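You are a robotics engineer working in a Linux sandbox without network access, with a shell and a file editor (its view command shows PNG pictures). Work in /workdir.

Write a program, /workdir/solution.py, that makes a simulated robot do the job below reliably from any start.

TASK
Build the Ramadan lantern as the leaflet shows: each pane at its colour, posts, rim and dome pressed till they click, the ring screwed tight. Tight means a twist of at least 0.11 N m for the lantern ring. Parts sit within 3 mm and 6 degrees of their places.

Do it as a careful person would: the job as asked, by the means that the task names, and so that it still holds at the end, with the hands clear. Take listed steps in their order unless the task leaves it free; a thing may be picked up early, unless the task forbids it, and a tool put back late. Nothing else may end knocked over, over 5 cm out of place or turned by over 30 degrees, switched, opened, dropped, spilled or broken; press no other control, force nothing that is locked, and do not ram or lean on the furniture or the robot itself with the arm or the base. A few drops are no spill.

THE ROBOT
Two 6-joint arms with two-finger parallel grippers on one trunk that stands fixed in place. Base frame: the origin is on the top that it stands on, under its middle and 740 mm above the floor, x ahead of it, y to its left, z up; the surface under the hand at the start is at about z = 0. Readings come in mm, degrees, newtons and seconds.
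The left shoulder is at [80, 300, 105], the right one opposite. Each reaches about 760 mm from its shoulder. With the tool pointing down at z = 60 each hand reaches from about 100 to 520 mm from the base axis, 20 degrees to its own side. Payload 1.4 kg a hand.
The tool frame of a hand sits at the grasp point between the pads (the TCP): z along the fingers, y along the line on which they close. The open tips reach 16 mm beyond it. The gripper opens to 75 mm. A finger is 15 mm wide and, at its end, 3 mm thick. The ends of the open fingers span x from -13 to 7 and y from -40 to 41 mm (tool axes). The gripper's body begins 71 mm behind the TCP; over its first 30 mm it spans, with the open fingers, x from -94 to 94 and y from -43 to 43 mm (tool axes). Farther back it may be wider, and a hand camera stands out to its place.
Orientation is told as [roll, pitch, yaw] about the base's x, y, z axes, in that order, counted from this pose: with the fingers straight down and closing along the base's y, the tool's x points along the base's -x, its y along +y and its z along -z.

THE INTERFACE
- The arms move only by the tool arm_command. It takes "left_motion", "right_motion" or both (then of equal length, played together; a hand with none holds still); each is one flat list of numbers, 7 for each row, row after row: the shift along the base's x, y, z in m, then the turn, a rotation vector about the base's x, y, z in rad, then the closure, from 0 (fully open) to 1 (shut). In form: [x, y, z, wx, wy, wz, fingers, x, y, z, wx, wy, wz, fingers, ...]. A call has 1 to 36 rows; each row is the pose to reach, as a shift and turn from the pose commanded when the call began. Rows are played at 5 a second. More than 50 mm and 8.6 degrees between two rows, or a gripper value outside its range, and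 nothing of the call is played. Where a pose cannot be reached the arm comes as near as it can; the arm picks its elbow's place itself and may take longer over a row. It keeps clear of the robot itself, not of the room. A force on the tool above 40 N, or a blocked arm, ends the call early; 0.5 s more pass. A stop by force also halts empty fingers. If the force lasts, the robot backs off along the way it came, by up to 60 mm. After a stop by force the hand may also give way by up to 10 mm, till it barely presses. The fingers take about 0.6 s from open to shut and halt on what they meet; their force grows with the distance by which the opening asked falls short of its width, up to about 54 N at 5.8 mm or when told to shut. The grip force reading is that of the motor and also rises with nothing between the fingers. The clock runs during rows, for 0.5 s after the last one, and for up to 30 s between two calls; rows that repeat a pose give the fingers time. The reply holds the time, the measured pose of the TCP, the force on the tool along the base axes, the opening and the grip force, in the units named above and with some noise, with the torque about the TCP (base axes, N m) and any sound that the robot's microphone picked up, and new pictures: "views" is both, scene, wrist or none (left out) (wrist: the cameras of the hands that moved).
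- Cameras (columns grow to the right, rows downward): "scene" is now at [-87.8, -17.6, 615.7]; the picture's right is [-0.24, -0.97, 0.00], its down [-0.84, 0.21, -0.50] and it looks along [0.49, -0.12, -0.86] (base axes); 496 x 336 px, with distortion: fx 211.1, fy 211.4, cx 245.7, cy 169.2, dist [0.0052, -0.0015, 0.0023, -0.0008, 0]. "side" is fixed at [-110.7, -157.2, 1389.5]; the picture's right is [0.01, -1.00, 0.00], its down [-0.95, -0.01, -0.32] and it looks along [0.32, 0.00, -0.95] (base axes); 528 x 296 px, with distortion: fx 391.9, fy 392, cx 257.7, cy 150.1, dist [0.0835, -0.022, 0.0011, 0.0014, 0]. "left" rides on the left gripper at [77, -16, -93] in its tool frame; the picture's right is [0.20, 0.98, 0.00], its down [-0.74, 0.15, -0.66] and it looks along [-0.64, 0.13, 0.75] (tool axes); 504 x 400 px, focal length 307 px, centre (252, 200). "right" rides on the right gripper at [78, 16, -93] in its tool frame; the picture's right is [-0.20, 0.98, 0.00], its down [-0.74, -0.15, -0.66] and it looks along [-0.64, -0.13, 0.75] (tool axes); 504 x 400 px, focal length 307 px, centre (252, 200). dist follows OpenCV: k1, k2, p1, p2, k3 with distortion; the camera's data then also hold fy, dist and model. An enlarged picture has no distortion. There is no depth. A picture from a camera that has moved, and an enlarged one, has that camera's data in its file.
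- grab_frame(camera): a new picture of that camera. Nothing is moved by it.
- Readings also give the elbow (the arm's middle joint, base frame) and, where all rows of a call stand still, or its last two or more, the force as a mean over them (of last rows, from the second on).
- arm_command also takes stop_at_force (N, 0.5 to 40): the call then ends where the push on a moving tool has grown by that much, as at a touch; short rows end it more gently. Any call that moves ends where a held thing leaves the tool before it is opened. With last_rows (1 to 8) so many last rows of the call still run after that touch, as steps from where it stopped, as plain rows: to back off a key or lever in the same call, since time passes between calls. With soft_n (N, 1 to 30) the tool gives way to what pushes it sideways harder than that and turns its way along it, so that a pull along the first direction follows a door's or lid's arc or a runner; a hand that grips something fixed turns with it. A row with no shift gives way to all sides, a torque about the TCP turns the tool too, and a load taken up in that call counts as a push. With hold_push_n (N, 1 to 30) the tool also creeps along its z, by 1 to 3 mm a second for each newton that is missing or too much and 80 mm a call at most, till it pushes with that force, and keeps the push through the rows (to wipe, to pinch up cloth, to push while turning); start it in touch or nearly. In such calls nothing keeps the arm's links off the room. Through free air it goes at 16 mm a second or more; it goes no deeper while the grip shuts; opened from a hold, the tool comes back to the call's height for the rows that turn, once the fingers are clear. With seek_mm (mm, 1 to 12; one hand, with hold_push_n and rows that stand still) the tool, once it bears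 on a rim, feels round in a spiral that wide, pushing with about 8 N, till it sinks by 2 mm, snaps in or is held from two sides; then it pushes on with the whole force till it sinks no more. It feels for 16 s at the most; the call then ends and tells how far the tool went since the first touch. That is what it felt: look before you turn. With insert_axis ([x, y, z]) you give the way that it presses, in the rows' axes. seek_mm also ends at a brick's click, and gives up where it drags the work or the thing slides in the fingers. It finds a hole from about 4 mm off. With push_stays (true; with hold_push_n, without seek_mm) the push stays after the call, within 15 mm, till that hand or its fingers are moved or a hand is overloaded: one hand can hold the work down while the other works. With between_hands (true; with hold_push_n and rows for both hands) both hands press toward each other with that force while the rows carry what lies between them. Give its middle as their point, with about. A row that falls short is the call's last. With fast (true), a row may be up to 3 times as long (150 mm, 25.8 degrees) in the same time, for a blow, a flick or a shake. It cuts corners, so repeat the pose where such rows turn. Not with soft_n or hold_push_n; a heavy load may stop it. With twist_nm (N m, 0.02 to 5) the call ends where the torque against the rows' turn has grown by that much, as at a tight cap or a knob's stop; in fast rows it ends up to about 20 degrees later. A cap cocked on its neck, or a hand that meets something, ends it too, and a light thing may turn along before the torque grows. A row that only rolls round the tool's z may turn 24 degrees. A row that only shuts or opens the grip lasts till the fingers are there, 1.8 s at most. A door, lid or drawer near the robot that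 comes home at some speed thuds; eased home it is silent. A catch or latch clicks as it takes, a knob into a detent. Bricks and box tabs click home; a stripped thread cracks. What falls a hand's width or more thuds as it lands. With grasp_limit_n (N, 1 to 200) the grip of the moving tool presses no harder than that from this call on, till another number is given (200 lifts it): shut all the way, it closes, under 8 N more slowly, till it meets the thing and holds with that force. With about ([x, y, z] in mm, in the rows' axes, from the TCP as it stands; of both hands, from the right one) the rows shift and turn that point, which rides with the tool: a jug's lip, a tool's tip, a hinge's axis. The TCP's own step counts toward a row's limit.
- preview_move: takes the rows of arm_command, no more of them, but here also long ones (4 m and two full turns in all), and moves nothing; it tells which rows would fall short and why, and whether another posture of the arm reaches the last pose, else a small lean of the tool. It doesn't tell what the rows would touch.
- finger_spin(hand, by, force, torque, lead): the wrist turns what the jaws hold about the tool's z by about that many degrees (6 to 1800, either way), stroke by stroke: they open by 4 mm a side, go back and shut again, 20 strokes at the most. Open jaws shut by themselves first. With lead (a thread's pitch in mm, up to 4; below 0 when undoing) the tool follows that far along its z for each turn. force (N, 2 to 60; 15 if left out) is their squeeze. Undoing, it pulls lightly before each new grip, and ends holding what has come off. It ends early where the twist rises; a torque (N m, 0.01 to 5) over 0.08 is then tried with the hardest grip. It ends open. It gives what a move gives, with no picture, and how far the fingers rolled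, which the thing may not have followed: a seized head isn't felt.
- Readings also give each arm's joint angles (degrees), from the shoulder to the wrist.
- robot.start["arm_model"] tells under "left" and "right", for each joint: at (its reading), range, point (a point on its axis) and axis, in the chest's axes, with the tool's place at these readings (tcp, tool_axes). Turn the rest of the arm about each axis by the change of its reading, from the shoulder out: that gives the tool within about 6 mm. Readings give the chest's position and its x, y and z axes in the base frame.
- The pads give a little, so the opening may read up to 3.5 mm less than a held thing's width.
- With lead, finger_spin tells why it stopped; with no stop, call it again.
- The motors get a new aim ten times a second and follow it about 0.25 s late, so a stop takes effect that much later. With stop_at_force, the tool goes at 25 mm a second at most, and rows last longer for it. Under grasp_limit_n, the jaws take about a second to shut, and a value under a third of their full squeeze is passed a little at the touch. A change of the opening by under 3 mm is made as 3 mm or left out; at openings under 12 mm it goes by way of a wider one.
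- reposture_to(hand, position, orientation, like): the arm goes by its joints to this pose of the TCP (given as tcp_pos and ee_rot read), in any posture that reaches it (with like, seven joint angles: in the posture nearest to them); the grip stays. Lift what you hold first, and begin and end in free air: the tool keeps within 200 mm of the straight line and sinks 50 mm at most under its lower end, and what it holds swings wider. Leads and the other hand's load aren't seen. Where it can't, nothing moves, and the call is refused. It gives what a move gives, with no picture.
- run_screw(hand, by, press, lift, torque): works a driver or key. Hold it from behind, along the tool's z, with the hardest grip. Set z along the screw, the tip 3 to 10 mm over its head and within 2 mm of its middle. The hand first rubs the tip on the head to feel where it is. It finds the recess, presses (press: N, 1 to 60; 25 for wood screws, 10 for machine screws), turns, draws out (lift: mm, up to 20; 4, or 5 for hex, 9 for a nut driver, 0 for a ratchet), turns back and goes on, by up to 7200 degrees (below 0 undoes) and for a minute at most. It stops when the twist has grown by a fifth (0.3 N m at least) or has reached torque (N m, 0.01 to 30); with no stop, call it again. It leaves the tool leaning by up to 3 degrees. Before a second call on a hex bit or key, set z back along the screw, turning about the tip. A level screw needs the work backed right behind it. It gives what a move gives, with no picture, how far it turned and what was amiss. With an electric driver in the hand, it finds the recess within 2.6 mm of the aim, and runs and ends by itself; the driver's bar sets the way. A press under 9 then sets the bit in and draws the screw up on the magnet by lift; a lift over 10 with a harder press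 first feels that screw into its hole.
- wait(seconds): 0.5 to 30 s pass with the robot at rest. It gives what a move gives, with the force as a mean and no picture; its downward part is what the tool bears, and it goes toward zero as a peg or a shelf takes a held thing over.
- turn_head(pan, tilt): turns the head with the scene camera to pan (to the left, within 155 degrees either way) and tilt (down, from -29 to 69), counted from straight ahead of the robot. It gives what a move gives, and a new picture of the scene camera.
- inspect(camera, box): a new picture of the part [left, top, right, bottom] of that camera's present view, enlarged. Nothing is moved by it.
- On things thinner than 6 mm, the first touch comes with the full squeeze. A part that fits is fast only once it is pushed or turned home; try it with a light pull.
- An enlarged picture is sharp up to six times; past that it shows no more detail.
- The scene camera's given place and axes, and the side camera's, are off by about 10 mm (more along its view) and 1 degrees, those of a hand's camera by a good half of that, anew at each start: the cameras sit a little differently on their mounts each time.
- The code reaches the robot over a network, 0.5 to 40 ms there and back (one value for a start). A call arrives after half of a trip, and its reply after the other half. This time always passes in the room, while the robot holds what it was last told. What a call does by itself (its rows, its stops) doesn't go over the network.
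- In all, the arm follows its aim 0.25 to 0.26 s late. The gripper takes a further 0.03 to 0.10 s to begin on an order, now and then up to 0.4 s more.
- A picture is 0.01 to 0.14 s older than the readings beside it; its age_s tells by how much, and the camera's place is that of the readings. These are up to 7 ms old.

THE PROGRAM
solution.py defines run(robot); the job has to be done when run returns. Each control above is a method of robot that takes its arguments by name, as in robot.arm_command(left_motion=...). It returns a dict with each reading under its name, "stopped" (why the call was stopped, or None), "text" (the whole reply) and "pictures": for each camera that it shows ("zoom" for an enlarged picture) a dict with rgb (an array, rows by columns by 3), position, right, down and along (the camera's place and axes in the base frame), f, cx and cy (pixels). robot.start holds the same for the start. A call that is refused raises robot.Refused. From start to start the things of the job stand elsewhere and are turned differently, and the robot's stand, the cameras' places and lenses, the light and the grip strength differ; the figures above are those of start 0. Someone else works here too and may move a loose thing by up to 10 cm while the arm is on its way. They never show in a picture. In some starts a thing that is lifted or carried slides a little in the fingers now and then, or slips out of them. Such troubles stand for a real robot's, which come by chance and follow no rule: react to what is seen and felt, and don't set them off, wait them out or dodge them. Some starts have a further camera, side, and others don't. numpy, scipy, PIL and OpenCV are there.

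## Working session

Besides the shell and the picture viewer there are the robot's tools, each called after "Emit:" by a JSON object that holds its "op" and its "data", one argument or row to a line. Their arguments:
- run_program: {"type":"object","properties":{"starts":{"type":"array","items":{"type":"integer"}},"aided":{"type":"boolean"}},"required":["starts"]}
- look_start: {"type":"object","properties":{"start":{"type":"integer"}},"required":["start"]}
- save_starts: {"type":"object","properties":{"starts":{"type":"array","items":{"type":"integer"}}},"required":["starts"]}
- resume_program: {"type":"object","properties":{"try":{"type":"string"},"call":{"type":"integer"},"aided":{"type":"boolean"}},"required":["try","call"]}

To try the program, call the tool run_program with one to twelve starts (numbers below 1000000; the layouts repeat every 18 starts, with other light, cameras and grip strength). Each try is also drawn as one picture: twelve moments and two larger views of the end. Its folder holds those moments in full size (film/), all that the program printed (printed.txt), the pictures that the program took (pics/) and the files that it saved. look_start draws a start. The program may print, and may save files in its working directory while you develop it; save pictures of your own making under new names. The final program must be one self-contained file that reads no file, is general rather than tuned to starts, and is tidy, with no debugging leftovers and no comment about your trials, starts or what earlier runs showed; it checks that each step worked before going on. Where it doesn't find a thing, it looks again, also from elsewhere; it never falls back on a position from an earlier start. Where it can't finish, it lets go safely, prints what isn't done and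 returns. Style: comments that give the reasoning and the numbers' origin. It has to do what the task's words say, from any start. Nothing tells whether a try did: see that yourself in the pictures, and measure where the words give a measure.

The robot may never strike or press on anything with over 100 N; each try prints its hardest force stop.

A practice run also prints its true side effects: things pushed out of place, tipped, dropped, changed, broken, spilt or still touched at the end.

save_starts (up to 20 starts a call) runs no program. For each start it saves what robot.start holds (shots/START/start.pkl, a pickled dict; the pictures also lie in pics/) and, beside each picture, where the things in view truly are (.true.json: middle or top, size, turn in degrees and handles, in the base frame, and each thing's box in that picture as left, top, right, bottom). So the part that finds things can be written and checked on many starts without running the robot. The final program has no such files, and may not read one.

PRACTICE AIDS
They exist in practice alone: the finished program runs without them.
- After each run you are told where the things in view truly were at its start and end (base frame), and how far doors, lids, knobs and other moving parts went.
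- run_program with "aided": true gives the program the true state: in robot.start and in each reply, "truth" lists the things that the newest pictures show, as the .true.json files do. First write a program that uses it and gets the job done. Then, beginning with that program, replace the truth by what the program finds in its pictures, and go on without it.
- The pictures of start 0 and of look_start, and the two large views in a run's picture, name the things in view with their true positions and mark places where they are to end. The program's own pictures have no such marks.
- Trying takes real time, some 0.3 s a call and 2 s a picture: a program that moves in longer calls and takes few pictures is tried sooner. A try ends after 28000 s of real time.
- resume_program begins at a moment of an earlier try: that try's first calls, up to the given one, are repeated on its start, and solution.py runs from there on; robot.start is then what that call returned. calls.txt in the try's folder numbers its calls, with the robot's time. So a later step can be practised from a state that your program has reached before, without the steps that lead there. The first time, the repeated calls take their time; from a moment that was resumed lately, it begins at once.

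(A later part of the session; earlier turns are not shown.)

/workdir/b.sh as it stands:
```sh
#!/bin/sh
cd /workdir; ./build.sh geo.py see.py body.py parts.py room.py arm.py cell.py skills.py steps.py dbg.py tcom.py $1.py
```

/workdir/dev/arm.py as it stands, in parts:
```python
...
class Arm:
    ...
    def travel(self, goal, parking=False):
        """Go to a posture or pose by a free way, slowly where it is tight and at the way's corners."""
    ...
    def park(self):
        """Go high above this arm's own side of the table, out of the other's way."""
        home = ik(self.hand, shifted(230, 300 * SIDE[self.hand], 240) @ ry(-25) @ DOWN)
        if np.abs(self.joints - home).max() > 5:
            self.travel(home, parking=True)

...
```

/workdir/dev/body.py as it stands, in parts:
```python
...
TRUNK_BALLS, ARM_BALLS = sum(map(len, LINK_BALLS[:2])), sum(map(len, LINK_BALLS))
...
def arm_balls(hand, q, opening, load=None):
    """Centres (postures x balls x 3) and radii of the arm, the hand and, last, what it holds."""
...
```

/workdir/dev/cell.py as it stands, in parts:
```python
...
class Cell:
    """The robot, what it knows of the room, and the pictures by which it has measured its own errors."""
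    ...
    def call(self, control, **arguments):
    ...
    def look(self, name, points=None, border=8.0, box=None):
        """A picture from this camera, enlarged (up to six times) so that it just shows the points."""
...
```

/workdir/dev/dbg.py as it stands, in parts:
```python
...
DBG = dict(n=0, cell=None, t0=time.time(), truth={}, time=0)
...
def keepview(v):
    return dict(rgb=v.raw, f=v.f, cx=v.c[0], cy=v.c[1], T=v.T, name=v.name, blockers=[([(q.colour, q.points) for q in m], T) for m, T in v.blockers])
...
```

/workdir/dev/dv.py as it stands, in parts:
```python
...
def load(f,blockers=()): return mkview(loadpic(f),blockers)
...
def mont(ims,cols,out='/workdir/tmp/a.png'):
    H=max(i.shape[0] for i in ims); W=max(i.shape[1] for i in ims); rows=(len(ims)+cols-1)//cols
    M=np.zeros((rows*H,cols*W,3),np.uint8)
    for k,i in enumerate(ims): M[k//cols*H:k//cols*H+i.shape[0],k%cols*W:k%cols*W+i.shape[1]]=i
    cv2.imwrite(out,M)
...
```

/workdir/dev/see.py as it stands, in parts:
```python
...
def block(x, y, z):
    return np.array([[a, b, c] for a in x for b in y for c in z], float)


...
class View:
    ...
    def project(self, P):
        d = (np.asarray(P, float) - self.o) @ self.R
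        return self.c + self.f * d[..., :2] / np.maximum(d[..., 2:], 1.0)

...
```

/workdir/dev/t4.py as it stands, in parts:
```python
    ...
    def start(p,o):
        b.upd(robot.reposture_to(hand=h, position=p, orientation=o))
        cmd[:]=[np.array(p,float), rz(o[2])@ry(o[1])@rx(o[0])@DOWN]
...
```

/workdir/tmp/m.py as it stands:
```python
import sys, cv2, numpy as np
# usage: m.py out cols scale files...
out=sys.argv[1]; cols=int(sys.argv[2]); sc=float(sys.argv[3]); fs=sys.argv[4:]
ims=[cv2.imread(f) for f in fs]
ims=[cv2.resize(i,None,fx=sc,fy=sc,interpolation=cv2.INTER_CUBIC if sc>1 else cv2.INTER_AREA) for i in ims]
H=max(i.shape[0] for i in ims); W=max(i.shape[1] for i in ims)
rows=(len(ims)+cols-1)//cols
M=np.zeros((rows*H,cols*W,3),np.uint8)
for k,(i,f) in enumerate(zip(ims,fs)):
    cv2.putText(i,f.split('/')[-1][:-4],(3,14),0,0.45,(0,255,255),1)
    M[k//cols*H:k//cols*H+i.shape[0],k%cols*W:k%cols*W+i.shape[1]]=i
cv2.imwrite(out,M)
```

View /workdir/tmp/a.png

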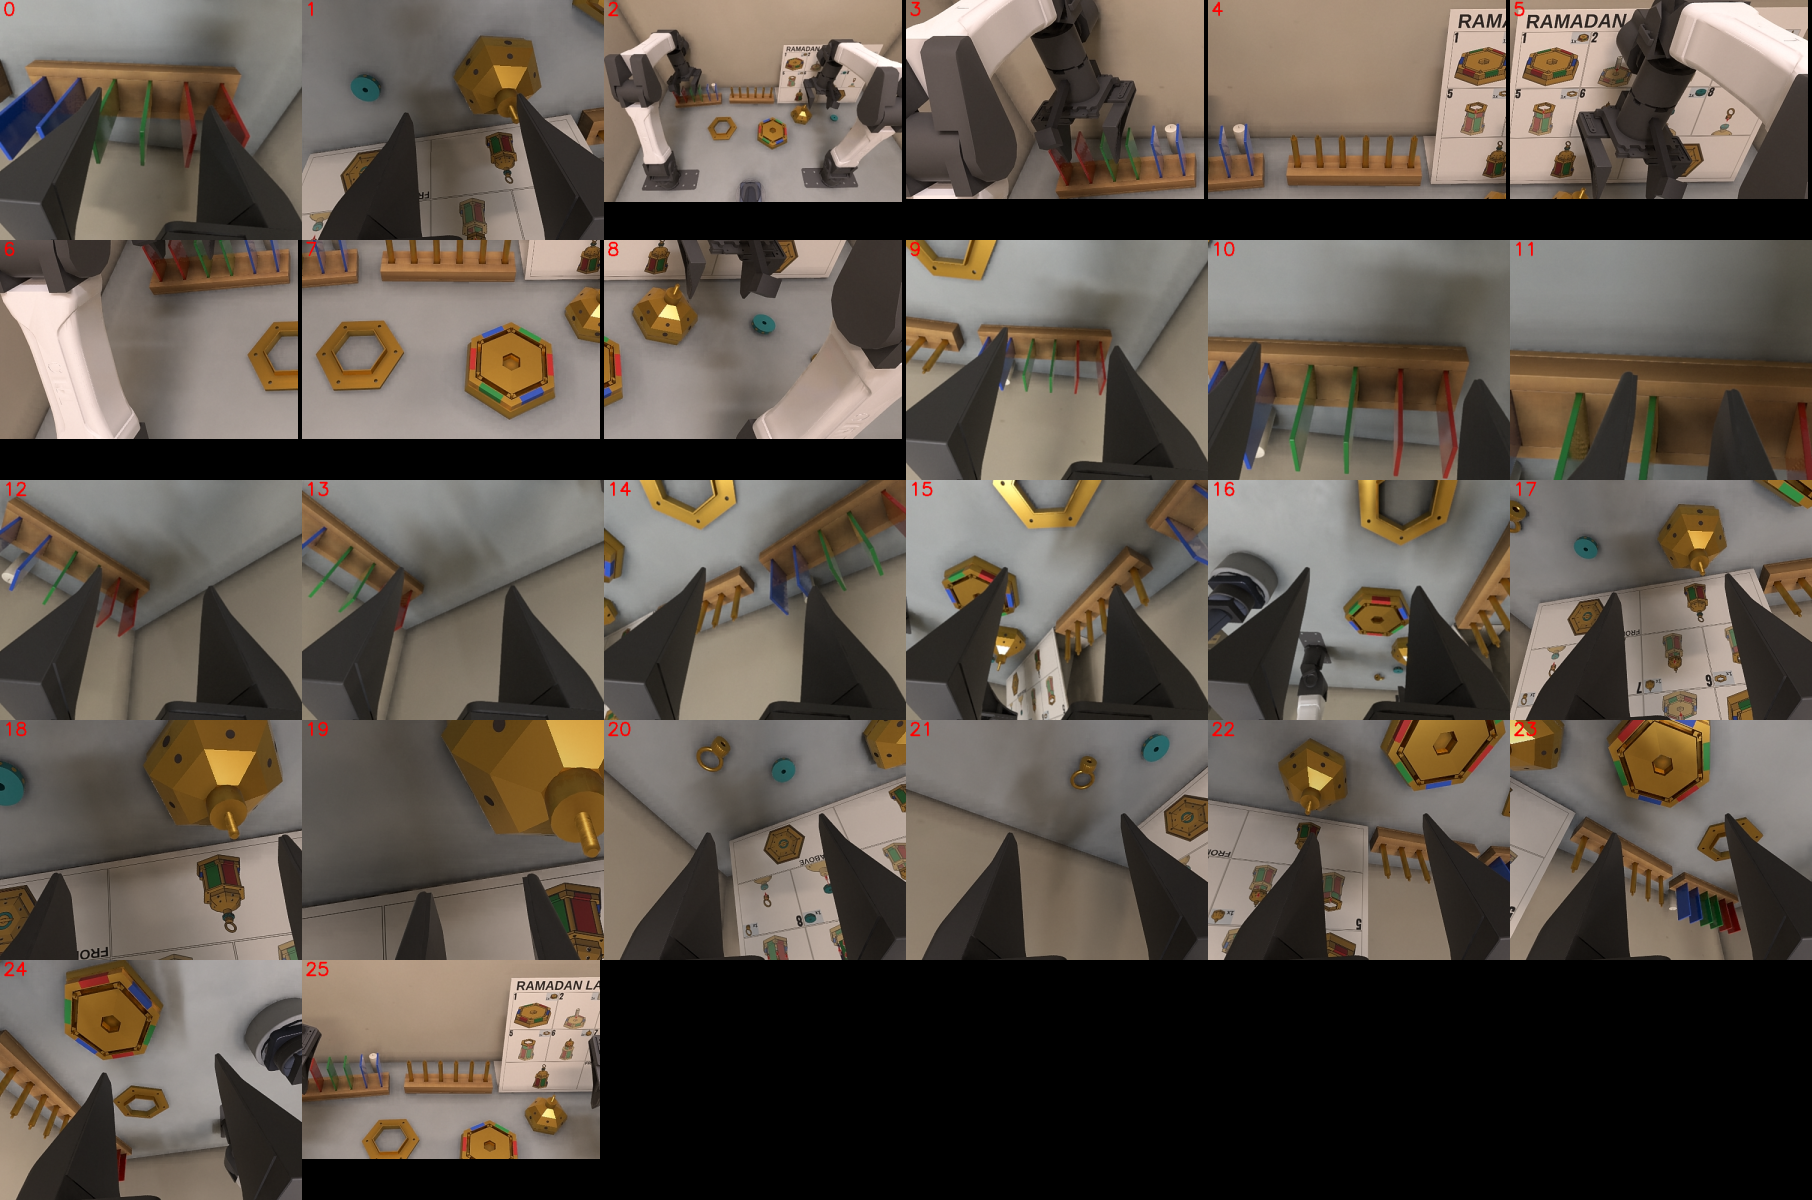

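```bash
cd /workdir && cat > tmp/hp.py <<'E'
exec(open('/workdir/dev/dv.py').read())
fs=[]
for s in sorted(os.listdir('/workdir/shots'),key=int):
    st=pickle.load(open(f'/workdir/shots/{s}/start.pkl','rb')); p=st['pictures']['scene']
    print(s,round(p['f']),np.round(p['position']),np.round(st['left_tcp_pos']),np.round(st['right_tcp_pos']),'side' in st['pictures'],st['pictures']['left']['f'],p['rgb'].shape)
q0=np.array([0.6,4.8,99.7,76.3,0,0])
for H in ([0,-45,70,85,0,0],[0,-35,60,85,0,0],[0,-50,85,85,0,0]):
    path=np.linspace(q0,H,12); c,r=arm_balls('right',path,75)
    print(H,(c[:,:,0]+r).max(1).round(),(c[:,ARM_BALLS:,2]-r[ARM_BALLS:]).min(1).round())
    eye=np.array([-76,0,626.]); c=c[-1]; t=eye[2]/(eye[2]-c[:,2]); sh=eye+(c-eye)*t[:,None]
    print(np.c_[sh[:,:2],r*t][(sh[:,1]>-800)&(t>0)].round()[:12].tolist(), (c[:,0]-r).min())
E
python3 tmp/hp.py
```

```text
0 211 [-88. -18. 616.] [397. 295. 121.] [ 307. -296.  126.] True 306.7 (336, 496, 3)
1 221 [-85. -18. 619.] [398. 295. 126.] [ 307. -296.  126.] True 306.7 (336, 496, 3)
2 216 [-92. -15. 612.] [398. 295. 126.] [ 306. -295.  126.] True 306.7 (336, 496, 3)
3 249 [-84.  10. 618.] [258. 479. 125.] [ 306. -296.  127.] True 306.7 (336, 496, 3)
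4 193 [-79. -18. 625.] [398. 294. 124.] [ 301. -297.  128.] True 306.7 (336, 496, 3)
5 255 [-83. -19. 621.] [396. 295. 128.] [ 306. -295.  126.] True 306.7 (336, 496, 3)
6 250 [-83. -22. 622.] [397. 295. 125.] [ 307. -295.  125.] True 306.7 (336, 496, 3)
7 254 [-82. -10. 620.] [398. 294. 129.] [ 307. -295.  126.] True 306.7 (336, 496, 3)
8 264 [-84.  -8. 618.] [397. 295. 121.] [ 307. -295.  126.] True 306.7 (336, 496, 3)
9 208 [-71.   1. 632.] [397. 295. 128.] [ 308. -295.  125.] True 306.7 (336, 496, 3)
10 254 [-82. -14. 621.] [399. 295. 116.] [ 307. -295.  126.] True 306.7 (336, 496, 3)
11 204 [-86. -17. 618.] [398. 294. 126.] [ 306. -295.  128.] True 306.7 (336, 496, 3)
12 263 [-80.  -1. 622.] [397. 294. 127.] [ 307. -296.  125.] True 306.7 (336, 496, 3)
13 216 [-85.  -8. 617.] [306. 295. 128.] [ 293. -375.  126.] True 306.7 (336, 496, 3)
14 253 [-80.  -9. 622.] [396. 295. 118.] [ 307. -295.  124.] True 306.7 (336, 496, 3)
15 206 [-81.   3. 620.] [399. 295. 126.] [ 307. -296.  125.] True 306.7 (336, 496, 3)
16 205 [-76. -24. 630.] [396. 295. 126.] [ 306. -295.  125.] True 306.7 (336, 496, 3)
17 194 [-81. -18. 623.] [398. 295. 126.] [ 306. -295.  126.] True 306.7 (336, 496, 3)
[0, -45, 70, 85, 0, 0] [438. 424. 405. 384. 369. 350. 326. 298. 266. 231. 201. 170.] [109. 138. 167. 197. 228. 258. 287. 315. 331. 339. 344. 347.]
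[[71.0, -323.0, 62.0], [99.0, -360.0, 72.0], [76.0, -390.0, 55.0], [34.0, -424.0, 59.0], [-15.0, -464.0, 65.0], [-69.0, -509.0, 71.0], [-133.0, -562.0, 109.0], [-223.0, -672.0, 125.0], [608.0, -741.0, 4.0], [618.0, -749.0, 4.0], [628.0, -757.0, 4.0], [638.0, -765.0, 4.0]] -197.7314793593398
[0, -35, 60, 85, 0, 0] [438. 428. 414. 397. 386. 370. 350. 325. 296. 263. 235. 205.] [109. 138. 168. 199. 231. 263. 295. 327. 346. 358. 369. 376.]
[[71.0, -323.0, 62.0], [99.0, -360.0, 72.0], [88.0, -395.0, 55.0], [59.0, -436.0, 61.0], [24.0, -487.0, 68.0], [-17.0, -545.0, 76.0], [-67.0, -616.0, 119.0], [-152.0, -752.0, 140.0], [311.0, -787.0, 67.0]] -162.47946832276745
[0, -50, 85, 85, 0, 0] [438. 421. 401. 377. 358. 339. 317. 292. 264. 235. 203. 172.] [109. 134. 159. 184. 208. 231. 253. 274. 293. 304. 306. 305.]
[[71.0, -323.0, 62.0], [99.0, -360.0, 72.0], [71.0, -387.0, 54.0], [24.0, -417.0, 58.0], [-31.0, -453.0, 63.0], [-90.0, -491.0, 69.0], [-158.0, -535.0, 103.0], [-229.0, -645.0, 120.0], [-183.0, -786.0, 110.0], [451.0, -570.0, 3.0], [451.0, -741.0, 3.0], [458.0, -575.0, 3.0]] -203.21392014701814
```

```bash
cd /workdir && cat > dev/t21.py <<'E'
def main(robot):
    cell=Cell(robot); views=[]
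    cell.lens['scene']=cell.call('turn_head',pan=0,tilt=52)['pictures']['scene']
    for a in cell.arms.values(): a.travel(np.array([0,-30,52,85,0,0.]),parking=True)
    for x in ((120,340),(300,560)):
        for y in (-510,-170,170,510):
            views.append(keepview(cell.look('scene',block(x,(y-200,y+200),(0,100)),0)))
    for y in (-350,350):
        views.append(keepview(cell.look('scene',block((250,550),(y-380,y+380),(0,150)),0)))
    views.append(keepview(cell.look('scene')))
    for a in cell.arms.values():
        a.park(); views.append(keepview(cell.look(a.hand)))
    pickle.dump((views,DBG['truth']),open('data.pkl','wb'))
    robot.turn_head(pan=150,tilt=-20)
E
./b.sh t21
```

```text
(no output)
```

Emit:
{"op": "run_program", "data": {
  "starts": [18,19,20,21,22,25,26,27,28,31,33,35],
  "aided": true
}}

```text
start 18: the program ran to its end; ended at 13 s after 15 calls; force stops 0; side effects: none; picture: runs/038_start18/film.png
truly, at the start (base frame, mm): lantern base middle [305.0, -109.0, 19.0], turned -88.0 degrees; lantern candle middle [269.0, 176.0, 29.0], turned -149.0 degrees; red pane middle [491.0, 302.0, 56.0], turned -7.0 degrees; green pane middle [481.0, 223.0, 56.0], turned -7.0 degrees; blue pane middle [472.0, 143.0, 56.0], turned -7.0 degrees; red pane middle [486.0, 262.0, 56.0], turned -7.0 degrees; green pane middle [477.0, 183.0, 56.0], turned -7.0 degrees; blue pane middle [467.0, 104.0, 56.0], turned -7.0 degrees; lantern crown middle [304.0, -291.0, 6.0], turned 144.0 degrees; lantern post middle [453.0, 40.0, 54.0], turned -90.0 degrees; lantern post middle [453.0, 0.0, 54.0], turned -90.0 degrees; lantern post middle [453.0, -40.0, 54.0], turned -90.0 degrees; lantern post middle [453.0, -80.0, 54.0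], turned -90.0 degrees; lantern post middle [453.0, -120.0, 54.0], turned -90.0 degrees; lantern post middle [453.0, -160.0, 54.0], turned -90.0 degrees; lantern rim middle [195.0, 69.0, 8.0], turned 10.0 degrees
truly, at the end (base frame, mm): lantern base middle [305.0, -109.0, 19.0], turned -88.0 degrees; lantern candle middle [269.0, 176.0, 29.0], turned -149.0 degrees; red pane middle [491.0, 302.0, 56.0], turned -7.0 degrees; green pane middle [481.0, 223.0, 56.0], turned -7.0 degrees; blue pane middle [472.0, 143.0, 56.0], turned -7.0 degrees; red pane middle [486.0, 262.0, 56.0], turned -7.0 degrees; green pane middle [477.0, 183.0, 56.0], turned -7.0 degrees; blue pane middle [467.0, 104.0, 56.0], turned -7.0 degrees; lantern crown middle [304.0, -291.0, 6.0], turned 144.0 degrees; lantern post middle [453.0, 40.0, 54.0], turned -90.0 degrees; lantern post middle [453.0, 0.0, 54.0], turned -90.0 degrees; lantern post middle [453.0, -40.0, 54.0], turned -90.0 degrees; lantern post middle [453.0, -80.0, 54.0], turned -90.0 degrees; lantern post middle [453.0, -120.0, 54.0], turned -90.0 degrees; lantern post middle [453.0, -160.0, 54.0], turned -90.0 degrees; lantern rim middle [195.0, 69.0, 8.0], turned 10.0 degrees
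call:985 < _logged:1523 < follow:876 < travel:906 < park:913 < main:1596 Trouble('arm_command was refused: row 1 steps farther than a row can; nothing moved')
real 33 sim 11 calls 15 arm 18 pics 7

start 19: the program ran to its end; ended at 11 s after 14 calls; force stops 0; side effects: none; picture: runs/038_start19/film.png
truly, at the start (base frame, mm): lantern base middle [302.0, -129.0, 19.0], turned 74.0 degrees; lantern candle middle [433.0, 89.0, 29.0], turned 12.0 degrees; red pane middle [449.0, 343.0, 56.0], turned 2.0 degrees; green pane middle [452.0, 263.0, 56.0], turned 2.0 degrees; blue pane middle [455.0, 183.0, 56.0], turned 2.0 degrees; red pane middle [450.0, 303.0, 56.0], turned 2.0 degrees; green pane middle [453.0, 223.0, 56.0], turned 2.0 degrees; blue pane middle [457.0, 143.0, 56.0], turned 2.0 degrees; lantern crown middle [249.0, -297.0, 6.0], turned 169.0 degrees; lantern post middle [453.0, 40.0, 54.0], turned -90.0 degrees; lantern post middle [453.0, 0.0, 54.0], turned -90.0 degrees; lantern post middle [453.0, -40.0, 54.0], turned -90.0 degrees; lantern post middle [453.0, -80.0, 54.0], turned -90.0 degrees; lantern post middle [453.0, -120.0, 54.0], turned -90.0 degrees; lantern post middle [453.0, -160.0, 54.0], turned -90.0 degrees; lantern rim middle [288.0, 89.0, 8.0], turned -101.0 degrees
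truly, at the end (base frame, mm): lantern base middle [302.0, -129.0, 19.0], turned 74.0 degrees; lantern candle middle [433.0, 89.0, 29.0], turned 12.0 degrees; red pane middle [449.0, 343.0, 56.0], turned 2.0 degrees; green pane middle [452.0, 263.0, 56.0], turned 2.0 degrees; blue pane middle [455.0, 183.0, 56.0], turned 2.0 degrees; red pane middle [450.0, 303.0, 56.0], turned 2.0 degrees; green pane middle [453.0, 223.0, 56.0], turned 2.0 degrees; blue pane middle [457.0, 143.0, 56.0], turned 2.0 degrees; lantern crown middle [249.0, -297.0, 6.0], turned 169.0 degrees; lantern post middle [453.0, 40.0, 54.0], turned -90.0 degrees; lantern post middle [453.0, 0.0, 54.0], turned -90.0 degrees; lantern post middle [453.0, -40.0, 54.0], turned -90.0 degrees; lantern post middle [453.0, -80.0, 54.0], turned -90.0 degrees; lantern post middle [453.0, -120.0, 54.0], turned -90.0 degrees; lantern post middle [453.0, -160.0, 54.0], turned -90.0 degrees; lantern rim middle [288.0, 89.0, 8.0], turned -101.0 degrees
route:750 < route:749 < route:749 < travel:899 < park:913 < main:1596 Trouble('the left arm finds no free way')
real 35 sim 11 calls 14 arm 18 pics 11

start 20: the program ran to its end; ended at 11 s after 14 calls; force stops 0; side effects: none; picture: runs/038_start20/film.png
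truly, at the start (base frame, mm): lantern base middle [262.0, -160.0, 19.0], turned 87.0 degrees; lantern candle middle [375.0, 224.0, 29.0], turned 178.0 degrees; red pane middle [477.0, 298.0, 56.0], turned -3.0 degrees; green pane middle [473.0, 218.0, 56.0], turned -3.0 degrees; blue pane middle [469.0, 138.0, 56.0], turned -3.0 degrees; red pane middle [475.0, 258.0, 56.0], turned -3.0 degrees; green pane middle [471.0, 178.0, 56.0], turned -3.0 degrees; blue pane middle [467.0, 98.0, 56.0], turned -3.0 degrees; lantern crown middle [373.0, -533.0, 6.0], turned 126.0 degrees; lantern post middle [453.0, 40.0, 54.0], turned -90.0 degrees; lantern post middle [453.0, 0.0, 54.0], turned -90.0 degrees; lantern post middle [453.0, -40.0, 54.0], turned -90.0 degrees; lantern post middle [453.0, -80.0, 54.0], turned -90.0 degrees; lantern post middle [453.0, -120.0, 54.0], turned -90.0 degrees; lantern post middle [453.0, -160.0, 54.0], turned -90.0 degrees; lantern rim middle [278.0, 38.0, 8.0], turned -92.0 degrees
truly, at the end (base frame, mm): lantern base middle [262.0, -160.0, 19.0], turned 87.0 degrees; lantern candle middle [375.0, 224.0, 29.0], turned 178.0 degrees; red pane middle [477.0, 298.0, 56.0], turned -3.0 degrees; green pane middle [473.0, 218.0, 56.0], turned -3.0 degrees; blue pane middle [469.0, 138.0, 56.0], turned -3.0 degrees; red pane middle [475.0, 258.0, 56.0], turned -3.0 degrees; green pane middle [471.0, 178.0, 56.0], turned -3.0 degrees; blue pane middle [467.0, 98.0, 56.0], turned -3.0 degrees; lantern crown middle [373.0, -533.0, 6.0], turned 126.0 degrees; lantern post middle [453.0, 40.0, 54.0], turned -90.0 degrees; lantern post middle [453.0, 0.0, 54.0], turned -90.0 degrees; lantern post middle [453.0, -40.0, 54.0], turned -90.0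 degrees; lantern post middle [453.0, -80.0, 54.0], turned -90.0 degrees; lantern post middle [453.0, -120.0, 54.0], turned -90.0 degrees; lantern post middle [453.0, -160.0, 54.0], turned -90.0 degrees; lantern rim middle [278.0, 38.0, 8.0], turned -92.0 degrees
route:750 < route:749 < route:749 < travel:899 < park:913 < main:1596 Trouble('the left arm finds no free way')
real 28 sim 11 calls 14 arm 16 pics 7

start 21: the program ran to its end; ended at 11 s after 14 calls; force stops 0; side effects: none; picture: runs/038_start21/film.png
truly, at the start (base frame, mm): lantern base middle [257.0, 16.0, 19.0], turned 168.0 degrees; lantern candle middle [284.0, 441.0, 29.0], turned 124.0 degrees; red pane middle [471.0, 497.0, 56.0], turned -11.0 degrees; green pane middle [456.0, 419.0, 56.0], turned -11.0 degrees; blue pane middle [441.0, 340.0, 56.0], turned -11.0 degrees; red pane middle [464.0, 458.0, 56.0], turned -11.0 degrees; green pane middle [448.0, 379.0, 56.0], turned -11.0 degrees; blue pane middle [433.0, 301.0, 56.0], turned -11.0 degrees; lantern crown middle [352.0, -250.0, 6.0], turned -19.0 degrees; lantern post middle [453.0, 240.0, 54.0], turned -90.0 degrees; lantern post middle [453.0, 200.0, 54.0], turned -90.0 degrees; lantern post middle [453.0, 160.0, 54.0], turned -90.0 degrees; lantern post middle [453.0, 120.0, 54.0], turned -90.0 degrees; lantern post middle [453.0, 80.0, 54.0], turned -90.0 degrees; lantern post middle [453.0, 40.0, 54.0], turned -90.0 degrees; lantern rim middle [230.0, 259.0, 8.0], turned 95.0 degrees
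truly, at the end (base frame, mm): lantern base middle [257.0, 16.0, 19.0], turned 168.0 degrees; lantern candle middle [284.0, 441.0, 29.0], turned 124.0 degrees; red pane middle [471.0, 497.0, 56.0], turned -11.0 degrees; green pane middle [456.0, 419.0, 56.0], turned -11.0 degrees; blue pane middle [441.0, 340.0, 56.0], turned -11.0 degrees; red pane middle [464.0, 458.0, 56.0], turned -11.0 degrees; green pane middle [448.0, 379.0, 56.0], turned -11.0 degrees; blue pane middle [433.0, 301.0, 56.0], turned -11.0 degrees; lantern crown middle [352.0, -250.0, 6.0], turned -19.0 degrees; lantern post middle [453.0, 240.0, 54.0], turned -90.0 degrees; lantern post middle [453.0, 200.0, 54.0], turned -90.0 degrees; lantern post middle [453.0, 160.0, 54.0], turned -90.0 degrees; lantern post middle [453.0, 120.0, 54.0], turned -90.0 degrees; lantern post middle [453.0, 80.0, 54.0], turned -90.0 degrees; lantern post middle [453.0, 40.0, 54.0], turned -90.0 degrees; lantern rim middle [230.0, 259.0, 8.0], turned 95.0 degrees
route:750 < route:749 < route:749 < travel:899 < park:913 < main:1596 Trouble('the left arm finds no free way')
real 34 sim 11 calls 14 arm 18 pics 9

start 22: the program ran to its end; ended at 11 s after 14 calls; force stops 0; side effects: none; picture: runs/038_start22/film.png
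truly, at the start (base frame, mm): lantern base middle [313.0, -123.0, 19.0], turned 115.0 degrees; lantern candle middle [408.0, 395.0, 29.0], turned -99.0 degrees; red pane middle [474.0, 304.0, 56.0], turned 2.0 degrees; green pane middle [477.0, 224.0, 56.0], turned 2.0 degrees; blue pane middle [480.0, 145.0, 56.0], turned 2.0 degrees; red pane middle [476.0, 264.0, 56.0], turned 2.0 degrees; green pane middle [478.0, 185.0, 56.0], turned 2.0 degrees; blue pane middle [481.0, 105.0, 56.0], turned 2.0 degrees; lantern crown middle [336.0, -607.0, 6.0], turned -35.0 degrees; lantern post middle [453.0, 40.0, 54.0], turned -90.0 degrees; lantern post middle [453.0, 0.0, 54.0], turned -90.0 degrees; lantern post middle [453.0, -40.0, 54.0], turned -90.0 degrees; lantern post middle [453.0, -80.0, 54.0], turned -90.0 degrees; lantern post middle [453.0, -120.0, 54.0], turned -90.0 degrees; lantern post middle [453.0, -160.0, 54.0], turned -90.0 degrees; lantern rim middle [219.0, 78.0, 8.0], turned 111.0 degrees
truly, at the end (base frame, mm): lantern base middle [313.0, -123.0, 19.0], turned 115.0 degrees; lantern candle middle [408.0, 395.0, 29.0], turned -99.0 degrees; red pane middle [474.0, 304.0, 56.0], turned 2.0 degrees; green pane middle [477.0, 224.0, 56.0], turned 2.0 degrees; blue pane middle [480.0, 145.0, 56.0], turned 2.0 degrees; red pane middle [476.0, 264.0, 56.0], turned 2.0 degrees; green pane middle [478.0, 185.0, 56.0], turned 2.0 degrees; blue pane middle [481.0, 105.0, 56.0], turned 2.0 degrees; lantern crown middle [336.0, -607.0, 6.0], turned -35.0 degrees; lantern post middle [453.0, 40.0, 54.0], turned -90.0 degrees; lantern post middle [453.0, 0.0, 54.0], turned -90.0 degrees; lantern post middle [453.0, -40.0, 54.0], turned -90.0 degrees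; lantern post middle [453.0, -80.0, 54.0], turned -90.0 degrees; lantern post middle [453.0, -120.0, 54.0], turned -90.0 degrees; lantern post middle [453.0, -160.0, 54.0], turned -90.0 degrees; lantern rim middle [219.0, 78.0, 8.0], turned 111.0 degrees
route:750 < route:749 < route:749 < travel:899 < park:913 < main:1596 Trouble('the left arm finds no free way')
real 33 sim 11 calls 14 arm 17 pics 11

start 25: the program ran to its end; ended at 11 s after 14 calls; force stops 0; side effects: none; picture: runs/038_start25/film.png
truly, at the start (base frame, mm): lantern base middle [240.0, -121.0, 19.0], turned -20.0 degrees; lantern candle middle [514.0, 118.0, 29.0], turned -102.0 degrees; red pane middle [448.0, 348.0, 56.0], turned 0.0 degrees; green pane middle [448.0, 268.0, 56.0], turned 0.0 degrees; blue pane middle [448.0, 188.0, 56.0], turned 0.0 degrees; red pane middle [448.0, 308.0, 56.0], turned 0.0 degrees; green pane middle [448.0, 228.0, 56.0], turned 0.0 degrees; blue pane middle [448.0, 148.0, 56.0], turned 0.0 degrees; lantern crown middle [359.0, -493.0, 6.0], turned 47.0 degrees; lantern post middle [453.0, 40.0, 54.0], turned -90.0 degrees; lantern post middle [453.0, 0.0, 54.0], turned -90.0 degrees; lantern post middle [453.0, -40.0, 54.0], turned -90.0 degrees; lantern post middle [453.0, -80.0, 54.0], turned -90.0 degrees; lantern post middle [453.0, -120.0, 54.0], turned -90.0 degrees; lantern post middle [453.0, -160.0, 54.0], turned -90.0 degrees; lantern rim middle [326.0, 75.0, 8.0], turned -81.0 degrees
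truly, at the end (base frame, mm): lantern base middle [240.0, -121.0, 19.0], turned -20.0 degrees; lantern candle middle [514.0, 118.0, 29.0], turned -102.0 degrees; red pane middle [448.0, 348.0, 56.0], turned 0.0 degrees; green pane middle [448.0, 268.0, 56.0], turned 0.0 degrees; blue pane middle [448.0, 188.0, 56.0], turned 0.0 degrees; red pane middle [448.0, 308.0, 56.0], turned 0.0 degrees; green pane middle [448.0, 228.0, 56.0], turned 0.0 degrees; blue pane middle [448.0, 148.0, 56.0], turned 0.0 degrees; lantern crown middle [359.0, -493.0, 6.0], turned 47.0 degrees; lantern post middle [453.0, 40.0, 54.0], turned -90.0 degrees; lantern post middle [453.0, 0.0, 54.0], turned -90.0 degrees; lantern post middle [453.0, -40.0, 54.0], turned -90.0 degrees; lantern post middle [453.0, -80.0, 54.0], turned -90.0 degrees; lantern post middle [453.0, -120.0, 54.0], turned -90.0 degrees; lantern post middle [453.0, -160.0, 54.0], turned -90.0 degrees; lantern rim middle [326.0, 75.0, 8.0], turned -81.0 degrees
route:750 < route:749 < route:749 < travel:899 < park:913 < main:1596 Trouble('the left arm finds no free way')
real 30 sim 11 calls 14 arm 18 pics 7

start 26: the program ran to its end; ended at 11 s after 14 calls; force stops 0; side effects: none; picture: runs/038_start26/film.png
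truly, at the start (base frame, mm): lantern base middle [333.0, -105.0, 19.0], turned -90.0 degrees; lantern candle middle [404.0, 435.0, 29.0], turned 116.0 degrees; red pane middle [453.0, 343.0, 56.0], turned 0.0 degrees; green pane middle [453.0, 263.0, 56.0], turned 0.0 degrees; blue pane middle [453.0, 183.0, 56.0], turned 0.0 degrees; red pane middle [453.0, 303.0, 56.0], turned 0.0 degrees; green pane middle [453.0, 223.0, 56.0], turned 0.0 degrees; blue pane middle [453.0, 143.0, 56.0], turned 0.0 degrees; lantern crown middle [308.0, -540.0, 6.0], turned -146.0 degrees; lantern post middle [453.0, 90.0, 54.0], turned -90.0 degrees; lantern post middle [453.0, 50.0, 54.0], turned -90.0 degrees; lantern post middle [453.0, 10.0, 54.0], turned -90.0 degrees; lantern post middle [453.0, -30.0, 54.0], turned -90.0 degrees; lantern post middle [453.0, -70.0, 54.0], turned -90.0 degrees; lantern post middle [453.0, -110.0, 54.0], turned -90.0 degrees; lantern rim middle [299.0, 162.0, 8.0], turned -133.0 degrees
truly, at the end (base frame, mm): lantern base middle [333.0, -105.0, 19.0], turned -90.0 degrees; lantern candle middle [404.0, 435.0, 29.0], turned 116.0 degrees; red pane middle [453.0, 343.0, 56.0], turned 0.0 degrees; green pane middle [453.0, 263.0, 56.0], turned 0.0 degrees; blue pane middle [453.0, 183.0, 56.0], turned 0.0 degrees; red pane middle [453.0, 303.0, 56.0], turned 0.0 degrees; green pane middle [453.0, 223.0, 56.0], turned 0.0 degrees; blue pane middle [453.0, 143.0, 56.0], turned 0.0 degrees; lantern crown middle [308.0, -540.0, 6.0], turned -146.0 degrees; lantern post middle [453.0, 90.0, 54.0], turned -90.0 degrees; lantern post middle [453.0, 50.0, 54.0], turned -90.0 degrees; lantern post middle [453.0, 10.0, 54.0], turned -90.0 degrees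; lantern post middle [453.0, -30.0, 54.0], turned -90.0 degrees; lantern post middle [453.0, -70.0, 54.0], turned -90.0 degrees; lantern post middle [453.0, -110.0, 54.0], turned -90.0 degrees; lantern rim middle [299.0, 162.0, 8.0], turned -133.0 degrees
route:750 < route:749 < route:749 < travel:899 < park:913 < main:1596 Trouble('the left arm finds no free way')
real 35 sim 11 calls 14 arm 19 pics 10

start 27: the program ran to its end; ended at 11 s after 14 calls; force stops 0; side effects: none; picture: runs/038_start27/film.png
truly, at the start (base frame, mm): lantern base middle [333.0, -150.0, 19.0], turned -89.0 degrees; lantern candle middle [452.0, 387.0, 29.0], turned 102.0 degrees; red pane middle [448.0, 324.0, 56.0], turned 6.0 degrees; green pane middle [456.0, 244.0, 56.0], turned 6.0 degrees; blue pane middle [464.0, 164.0, 56.0], turned 6.0 degrees; red pane middle [452.0, 284.0, 56.0], turned 6.0 degrees; green pane middle [460.0, 204.0, 56.0], turned 6.0 degrees; blue pane middle [467.0, 125.0, 56.0], turned 6.0 degrees; lantern crown middle [361.0, -423.0, 6.0], turned 61.0 degrees; lantern post middle [453.0, 40.0, 54.0], turned -90.0 degrees; lantern post middle [453.0, 0.0, 54.0], turned -90.0 degrees; lantern post middle [453.0, -40.0, 54.0], turned -90.0 degrees; lantern post middle [453.0, -80.0, 54.0], turned -90.0 degrees; lantern post middle [453.0, -120.0, 54.0], turned -90.0 degrees; lantern post middle [453.0, -160.0, 54.0], turned -90.0 degrees; lantern rim middle [288.0, 43.0, 8.0], turned -90.0 degrees
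truly, at the end (base frame, mm): lantern base middle [333.0, -150.0, 19.0], turned -89.0 degrees; lantern candle middle [452.0, 387.0, 29.0], turned 102.0 degrees; red pane middle [448.0, 324.0, 56.0], turned 6.0 degrees; green pane middle [456.0, 244.0, 56.0], turned 6.0 degrees; blue pane middle [464.0, 164.0, 56.0], turned 6.0 degrees; red pane middle [452.0, 284.0, 56.0], turned 6.0 degrees; green pane middle [460.0, 204.0, 56.0], turned 6.0 degrees; blue pane middle [467.0, 125.0, 56.0], turned 6.0 degrees; lantern crown middle [361.0, -423.0, 6.0], turned 61.0 degrees; lantern post middle [453.0, 40.0, 54.0], turned -90.0 degrees; lantern post middle [453.0, 0.0, 54.0], turned -90.0 degrees; lantern post middle [453.0, -40.0, 54.0], turned -90.0 degrees; lantern post middle [453.0, -80.0, 54.0], turned -90.0 degrees; lantern post middle [453.0, -120.0, 54.0], turned -90.0 degrees; lantern post middle [453.0, -160.0, 54.0], turned -90.0 degrees; lantern rim middle [288.0, 43.0, 8.0], turned -90.0 degrees
route:750 < route:749 < route:749 < travel:899 < park:913 < main:1596 Trouble('the left arm finds no free way')
real 36 sim 11 calls 14 arm 20 pics 9

start 28: the program ran to its end; ended at 11 s after 14 calls; force stops 0; side effects: none; picture: runs/038_start28/film.png
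truly, at the start (base frame, mm): lantern base middle [247.0, -101.0, 19.0], turned 174.0 degrees; lantern candle middle [515.0, 198.0, 29.0], turned 5.0 degrees; red pane middle [434.0, 369.0, 56.0], turned 5.0 degrees; green pane middle [442.0, 290.0, 56.0], turned 5.0 degrees; blue pane middle [450.0, 210.0, 56.0], turned 5.0 degrees; red pane middle [438.0, 330.0, 56.0], turned 5.0 degrees; green pane middle [446.0, 250.0, 56.0], turned 5.0 degrees; blue pane middle [453.0, 170.0, 56.0], turned 5.0 degrees; lantern crown middle [324.0, -412.0, 6.0], turned -75.0 degrees; lantern post middle [451.0, 91.0, 54.0], turned -91.0 degrees; lantern post middle [450.0, 51.0, 54.0], turned -91.0 degrees; lantern post middle [449.0, 11.0, 54.0], turned -91.0 degrees; lantern post middle [448.0, -29.0, 54.0], turned -91.0 degrees; lantern post middle [447.0, -69.0, 54.0], turned -91.0 degrees; lantern post middle [446.0, -109.0, 54.0], turned -91.0 degrees; lantern rim middle [279.0, 132.0, 8.0], turned 151.0 degrees
truly, at the end (base frame, mm): lantern base middle [247.0, -101.0, 19.0], turned 174.0 degrees; lantern candle middle [515.0, 198.0, 29.0], turned 5.0 degrees; red pane middle [434.0, 369.0, 56.0], turned 5.0 degrees; green pane middle [442.0, 290.0, 56.0], turned 5.0 degrees; blue pane middle [450.0, 210.0, 56.0], turned 5.0 degrees; red pane middle [438.0, 330.0, 56.0], turned 5.0 degrees; green pane middle [446.0, 250.0, 56.0], turned 5.0 degrees; blue pane middle [453.0, 170.0, 56.0], turned 5.0 degrees; lantern crown middle [324.0, -412.0, 6.0], turned -75.0 degrees; lantern post middle [451.0, 91.0, 54.0], turned -91.0 degrees; lantern post middle [450.0, 51.0, 54.0], turned -91.0 degrees; lantern post middle [449.0, 11.0, 54.0], turned -91.0 degrees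; lantern post middle [448.0, -29.0, 54.0], turned -91.0 degrees; lantern post middle [447.0, -69.0, 54.0], turned -91.0 degrees; lantern post middle [446.0, -109.0, 54.0], turned -91.0 degrees; lantern rim middle [279.0, 132.0, 8.0], turned 151.0 degrees
route:750 < route:749 < route:749 < travel:899 < park:913 < main:1596 Trouble('the left arm finds no free way')
real 34 sim 11 calls 14 arm 19 pics 8

start 31: the program ran to its end; ended at 11 s after 14 calls; force stops 0; side effects: none; picture: runs/038_start31/film.png
truly, at the start (base frame, mm): lantern base middle [186.0, -69.0, 19.0], turned 11.0 degrees; lantern candle middle [310.0, -28.0, 29.0], turned 124.0 degrees; red pane middle [392.0, 357.0, 56.0], turned -9.0 degrees; green pane middle [379.0, 278.0, 56.0], turned -9.0 degrees; blue pane middle [367.0, 199.0, 56.0], turned -9.0 degrees; red pane middle [385.0, 318.0, 56.0], turned -9.0 degrees; green pane middle [373.0, 239.0, 56.0], turned -9.0 degrees; blue pane middle [360.0, 160.0, 56.0], turned -9.0 degrees; lantern crown middle [310.0, -143.0, 6.0], turned -81.0 degrees; lantern post middle [450.0, 91.0, 54.0], turned -94.0 degrees; lantern post middle [447.0, 51.0, 54.0], turned -94.0 degrees; lantern post middle [444.0, 11.0, 54.0], turned -94.0 degrees; lantern post middle [442.0, -29.0, 54.0], turned -94.0 degrees; lantern post middle [439.0, -69.0, 54.0], turned -94.0 degrees; lantern post middle [437.0, -109.0, 54.0], turned -94.0 degrees; lantern rim middle [221.0, 149.0, 8.0], turned -86.0 degrees
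truly, at the end (base frame, mm): lantern base middle [186.0, -69.0, 19.0], turned 11.0 degrees; lantern candle middle [310.0, -28.0, 29.0], turned 124.0 degrees; red pane middle [392.0, 357.0, 56.0], turned -9.0 degrees; green pane middle [379.0, 278.0, 56.0], turned -9.0 degrees; blue pane middle [367.0, 199.0, 56.0], turned -9.0 degrees; red pane middle [385.0, 318.0, 56.0], turned -9.0 degrees; green pane middle [373.0, 239.0, 56.0], turned -9.0 degrees; blue pane middle [360.0, 160.0, 56.0], turned -9.0 degrees; lantern crown middle [310.0, -143.0, 6.0], turned -81.0 degrees; lantern post middle [450.0, 91.0, 54.0], turned -94.0 degrees; lantern post middle [447.0, 51.0, 54.0], turned -94.0 degrees; lantern post middle [444.0, 11.0, 54.0], turned -94.0 degrees; lantern post middle [442.0, -29.0, 54.0], turned -94.0 degrees; lantern post middle [439.0, -69.0, 54.0], turned -94.0 degrees; lantern post middle [437.0, -109.0, 54.0], turned -94.0 degrees; lantern rim middle [221.0, 149.0, 8.0], turned -86.0 degrees
route:750 < route:749 < route:749 < travel:899 < park:913 < main:1596 Trouble('the left arm finds no free way')
real 30 sim 10 calls 14 arm 16 pics 9

start 33: the program ran to its end; ended at 14 s after 15 calls; force stops 0; side effects: none; picture: runs/038_start33/film.png
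truly, at the start (base frame, mm): lantern base middle [313.0, -78.0, 19.0], turned -109.0 degrees; lantern candle middle [509.0, 359.0, 29.0], turned 2.0 degrees; red pane middle [437.0, 400.0, 56.0], turned -22.0 degrees; green pane middle [407.0, 325.0, 56.0], turned -22.0 degrees; blue pane middle [377.0, 251.0, 56.0], turned -22.0 degrees; red pane middle [422.0, 363.0, 56.0], turned -22.0 degrees; green pane middle [392.0, 288.0, 56.0], turned -22.0 degrees; blue pane middle [362.0, 214.0, 56.0], turned -22.0 degrees; lantern crown middle [195.0, -419.0, 6.0], turned -41.0 degrees; lantern post middle [453.0, 90.0, 54.0], turned -90.0 degrees; lantern post middle [453.0, 50.0, 54.0], turned -90.0 degrees; lantern post middle [453.0, 10.0, 54.0], turned -90.0 degrees; lantern post middle [453.0, -30.0, 54.0], turned -90.0 degrees; lantern post middle [453.0, -70.0, 54.0], turned -90.0 degrees; lantern post middle [453.0, -110.0, 54.0], turned -90.0 degrees; lantern rim middle [335.0, 100.0, 8.0], turned -90.0 degrees
truly, at the end (base frame, mm): lantern base middle [313.0, -78.0, 19.0], turned -109.0 degrees; lantern candle middle [509.0, 359.0, 29.0], turned 2.0 degrees; red pane middle [437.0, 400.0, 56.0], turned -22.0 degrees; green pane middle [407.0, 325.0, 56.0], turned -22.0 degrees; blue pane middle [377.0, 251.0, 56.0], turned -22.0 degrees; red pane middle [422.0, 363.0, 56.0], turned -22.0 degrees; green pane middle [392.0, 288.0, 56.0], turned -22.0 degrees; blue pane middle [362.0, 214.0, 56.0], turned -22.0 degrees; lantern crown middle [195.0, -419.0, 6.0], turned -41.0 degrees; lantern post middle [453.0, 90.0, 54.0], turned -90.0 degrees; lantern post middle [453.0, 50.0, 54.0], turned -90.0 degrees; lantern post middle [453.0, 10.0, 54.0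], turned -90.0 degrees; lantern post middle [453.0, -30.0, 54.0], turned -90.0 degrees; lantern post middle [453.0, -70.0, 54.0], turned -90.0 degrees; lantern post middle [453.0, -110.0, 54.0], turned -90.0 degrees; lantern rim middle [335.0, 100.0, 8.0], turned -90.0 degrees
call:985 < _logged:1523 < follow:876 < travel:906 < park:913 < main:1596 Trouble('arm_command was refused: row 1 steps farther than a row can; nothing moved')
real 38 sim 11 calls 15 arm 20 pics 8

start 35: the program ran to its end; ended at 11 s after 14 calls; force stops 0; side effects: none; picture: runs/038_start35/film.png
truly, at the start (base frame, mm): lantern base middle [315.0, -125.0, 19.0], turned -100.0 degrees; lantern candle middle [518.0, 267.0, 29.0], turned 108.0 degrees; red pane middle [446.0, 340.0, 56.0], turned 1.0 degrees; green pane middle [448.0, 260.0, 56.0], turned 1.0 degrees; blue pane middle [450.0, 180.0, 56.0], turned 1.0 degrees; red pane middle [447.0, 300.0, 56.0], turned 1.0 degrees; green pane middle [449.0, 220.0, 56.0], turned 1.0 degrees; blue pane middle [451.0, 140.0, 56.0], turned 1.0 degrees; lantern crown middle [352.0, -279.0, 6.0], turned -8.0 degrees; lantern post middle [453.0, 40.0, 54.0], turned -90.0 degrees; lantern post middle [453.0, 0.0, 54.0], turned -90.0 degrees; lantern post middle [453.0, -40.0, 54.0], turned -90.0 degrees; lantern post middle [453.0, -80.0, 54.0], turned -90.0 degrees; lantern post middle [453.0, -120.0, 54.0], turned -90.0 degrees; lantern post middle [453.0, -160.0, 54.0], turned -90.0 degrees; lantern rim middle [189.0, 49.0, 8.0], turned 7.0 degrees
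truly, at the end (base frame, mm): lantern base middle [315.0, -125.0, 19.0], turned -100.0 degrees; lantern candle middle [518.0, 267.0, 29.0], turned 108.0 degrees; red pane middle [446.0, 340.0, 56.0], turned 1.0 degrees; green pane middle [448.0, 260.0, 56.0], turned 1.0 degrees; blue pane middle [450.0, 180.0, 56.0], turned 1.0 degrees; red pane middle [447.0, 300.0, 56.0], turned 1.0 degrees; green pane middle [449.0, 220.0, 56.0], turned 1.0 degrees; blue pane middle [451.0, 140.0, 56.0], turned 1.0 degrees; lantern crown middle [352.0, -279.0, 6.0], turned -8.0 degrees; lantern post middle [453.0, 40.0, 54.0], turned -90.0 degrees; lantern post middle [453.0, 0.0, 54.0], turned -90.0 degrees; lantern post middle [453.0, -40.0, 54.0], turned -90.0 degrees; lantern post middle [453.0, -80.0, 54.0], turned -90.0 degrees; lantern post middle [453.0, -120.0, 54.0], turned -90.0 degrees; lantern post middle [453.0, -160.0, 54.0], turned -90.0 degrees; lantern rim middle [189.0, 49.0, 8.0], turned 7.0 degrees
route:750 < route:749 < route:749 < travel:899 < park:913 < main:1596 Trouble('the left arm finds no free way')
real 34 sim 11 calls 14 arm 20 pics 9
```

```bash
cd /workdir && ls runs/038_start35/pics/*.png | head -20; python3 tmp/m.py tmp/a.png 4 0.9 $(ls runs/038_start35/pics/*zoom*.png)
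```

```text
runs/038_start35/pics/000_left.png
runs/038_start35/pics/000_right.png
runs/038_start35/pics/000_scene.png
runs/038_start35/pics/000_side.png
runs/038_start35/pics/001_scene.png
runs/038_start35/pics/005_zoom.png
runs/038_start35/pics/006_zoom.png
runs/038_start35/pics/007_zoom.png
runs/038_start35/pics/008_zoom.png
runs/038_start35/pics/009_zoom.png
runs/038_start35/pics/010_zoom.png
runs/038_start35/pics/011_zoom.png
runs/038_start35/pics/012_zoom.png
runs/038_start35/pics/013_zoom.png
runs/038_start35/pics/014_zoom.png
runs/038_start35/pics/015_zoom.png
```

View /workdir/tmp/a.png

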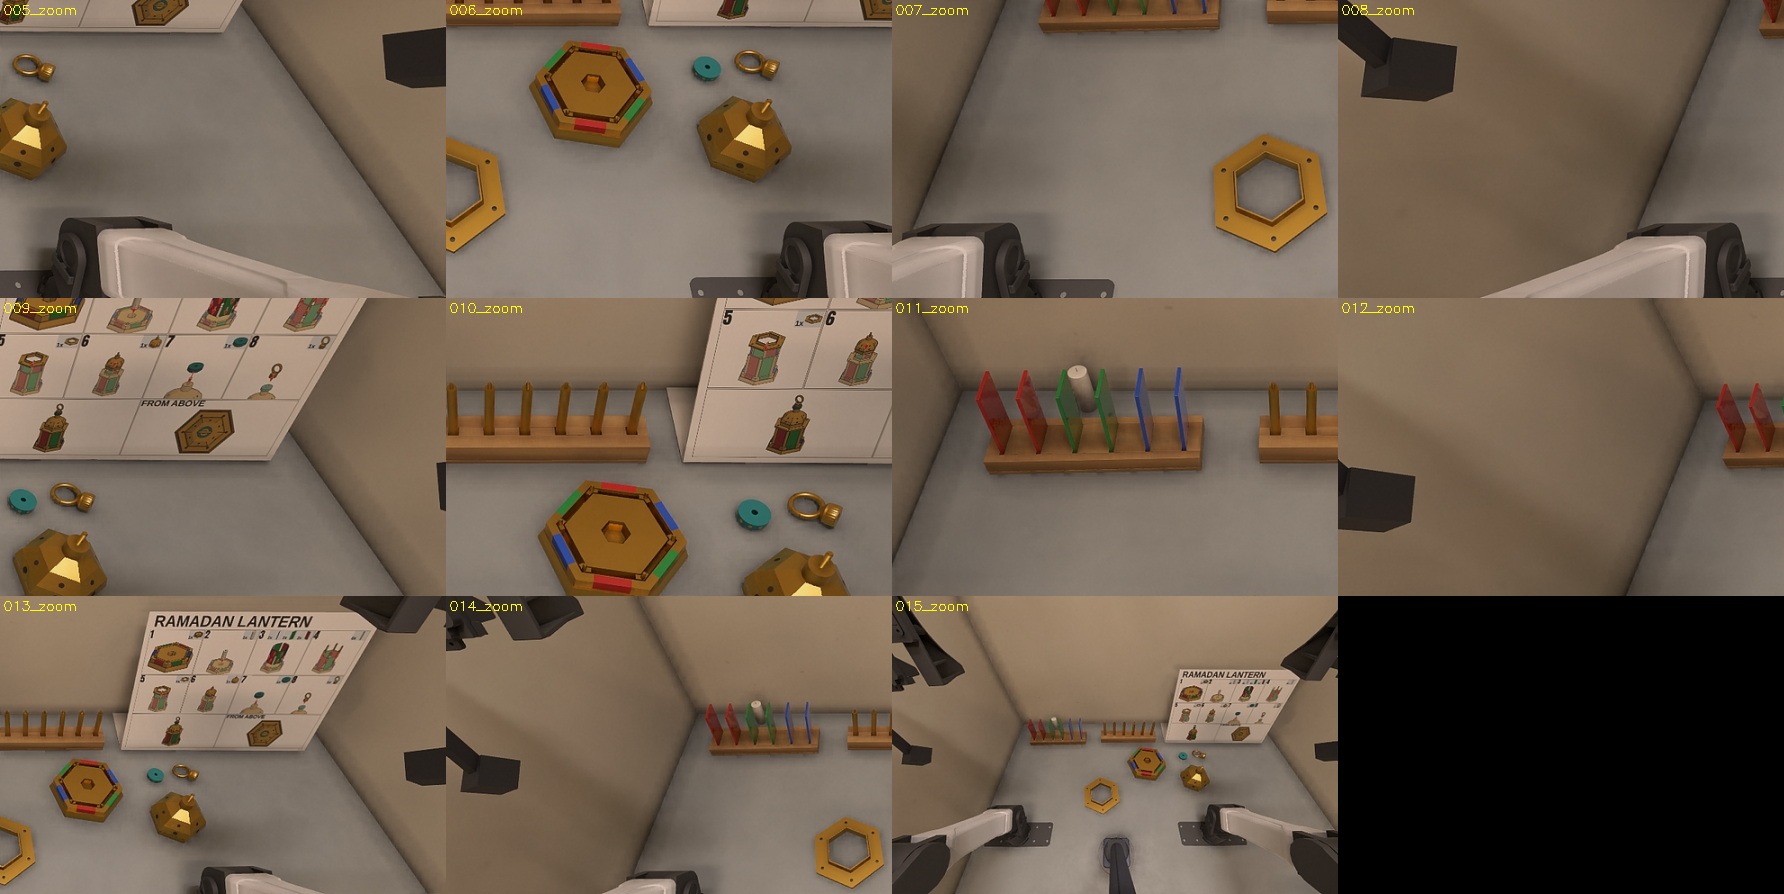

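```bash
cd /workdir && cat > tmp/ov.py <<'E'
exec(open('/workdir/dev/dv.py').read())
ims=[]
for d in sorted(glob.glob('/workdir/runs/038_*')):
    v=load(d+'/pics/015_zoom'); 
    g=np.stack(np.meshgrid(np.arange(720,-800,-2.5),np.arange(700,50,-2.5)),-1)[...,::-1]
    uv=v.project(np.concatenate([g,0*g[...,:1]],-1)).astype(np.float32)
    im=cv2.remap(v.raw[:,:,::-1].copy(),uv[...,0],uv[...,1],cv2.INTER_CUBIC); im=np.clip(im*1.2,0,255).astype(np.uint8)
    cv2.putText(im,d[-2:]+'/%d'%(int(d[-2:])%18),(5,25),0,.8,(0,0,255),2); ims.append(im)
mont(ims,3)
E
python3 tmp/ov.py
```

```text
(no output)
```

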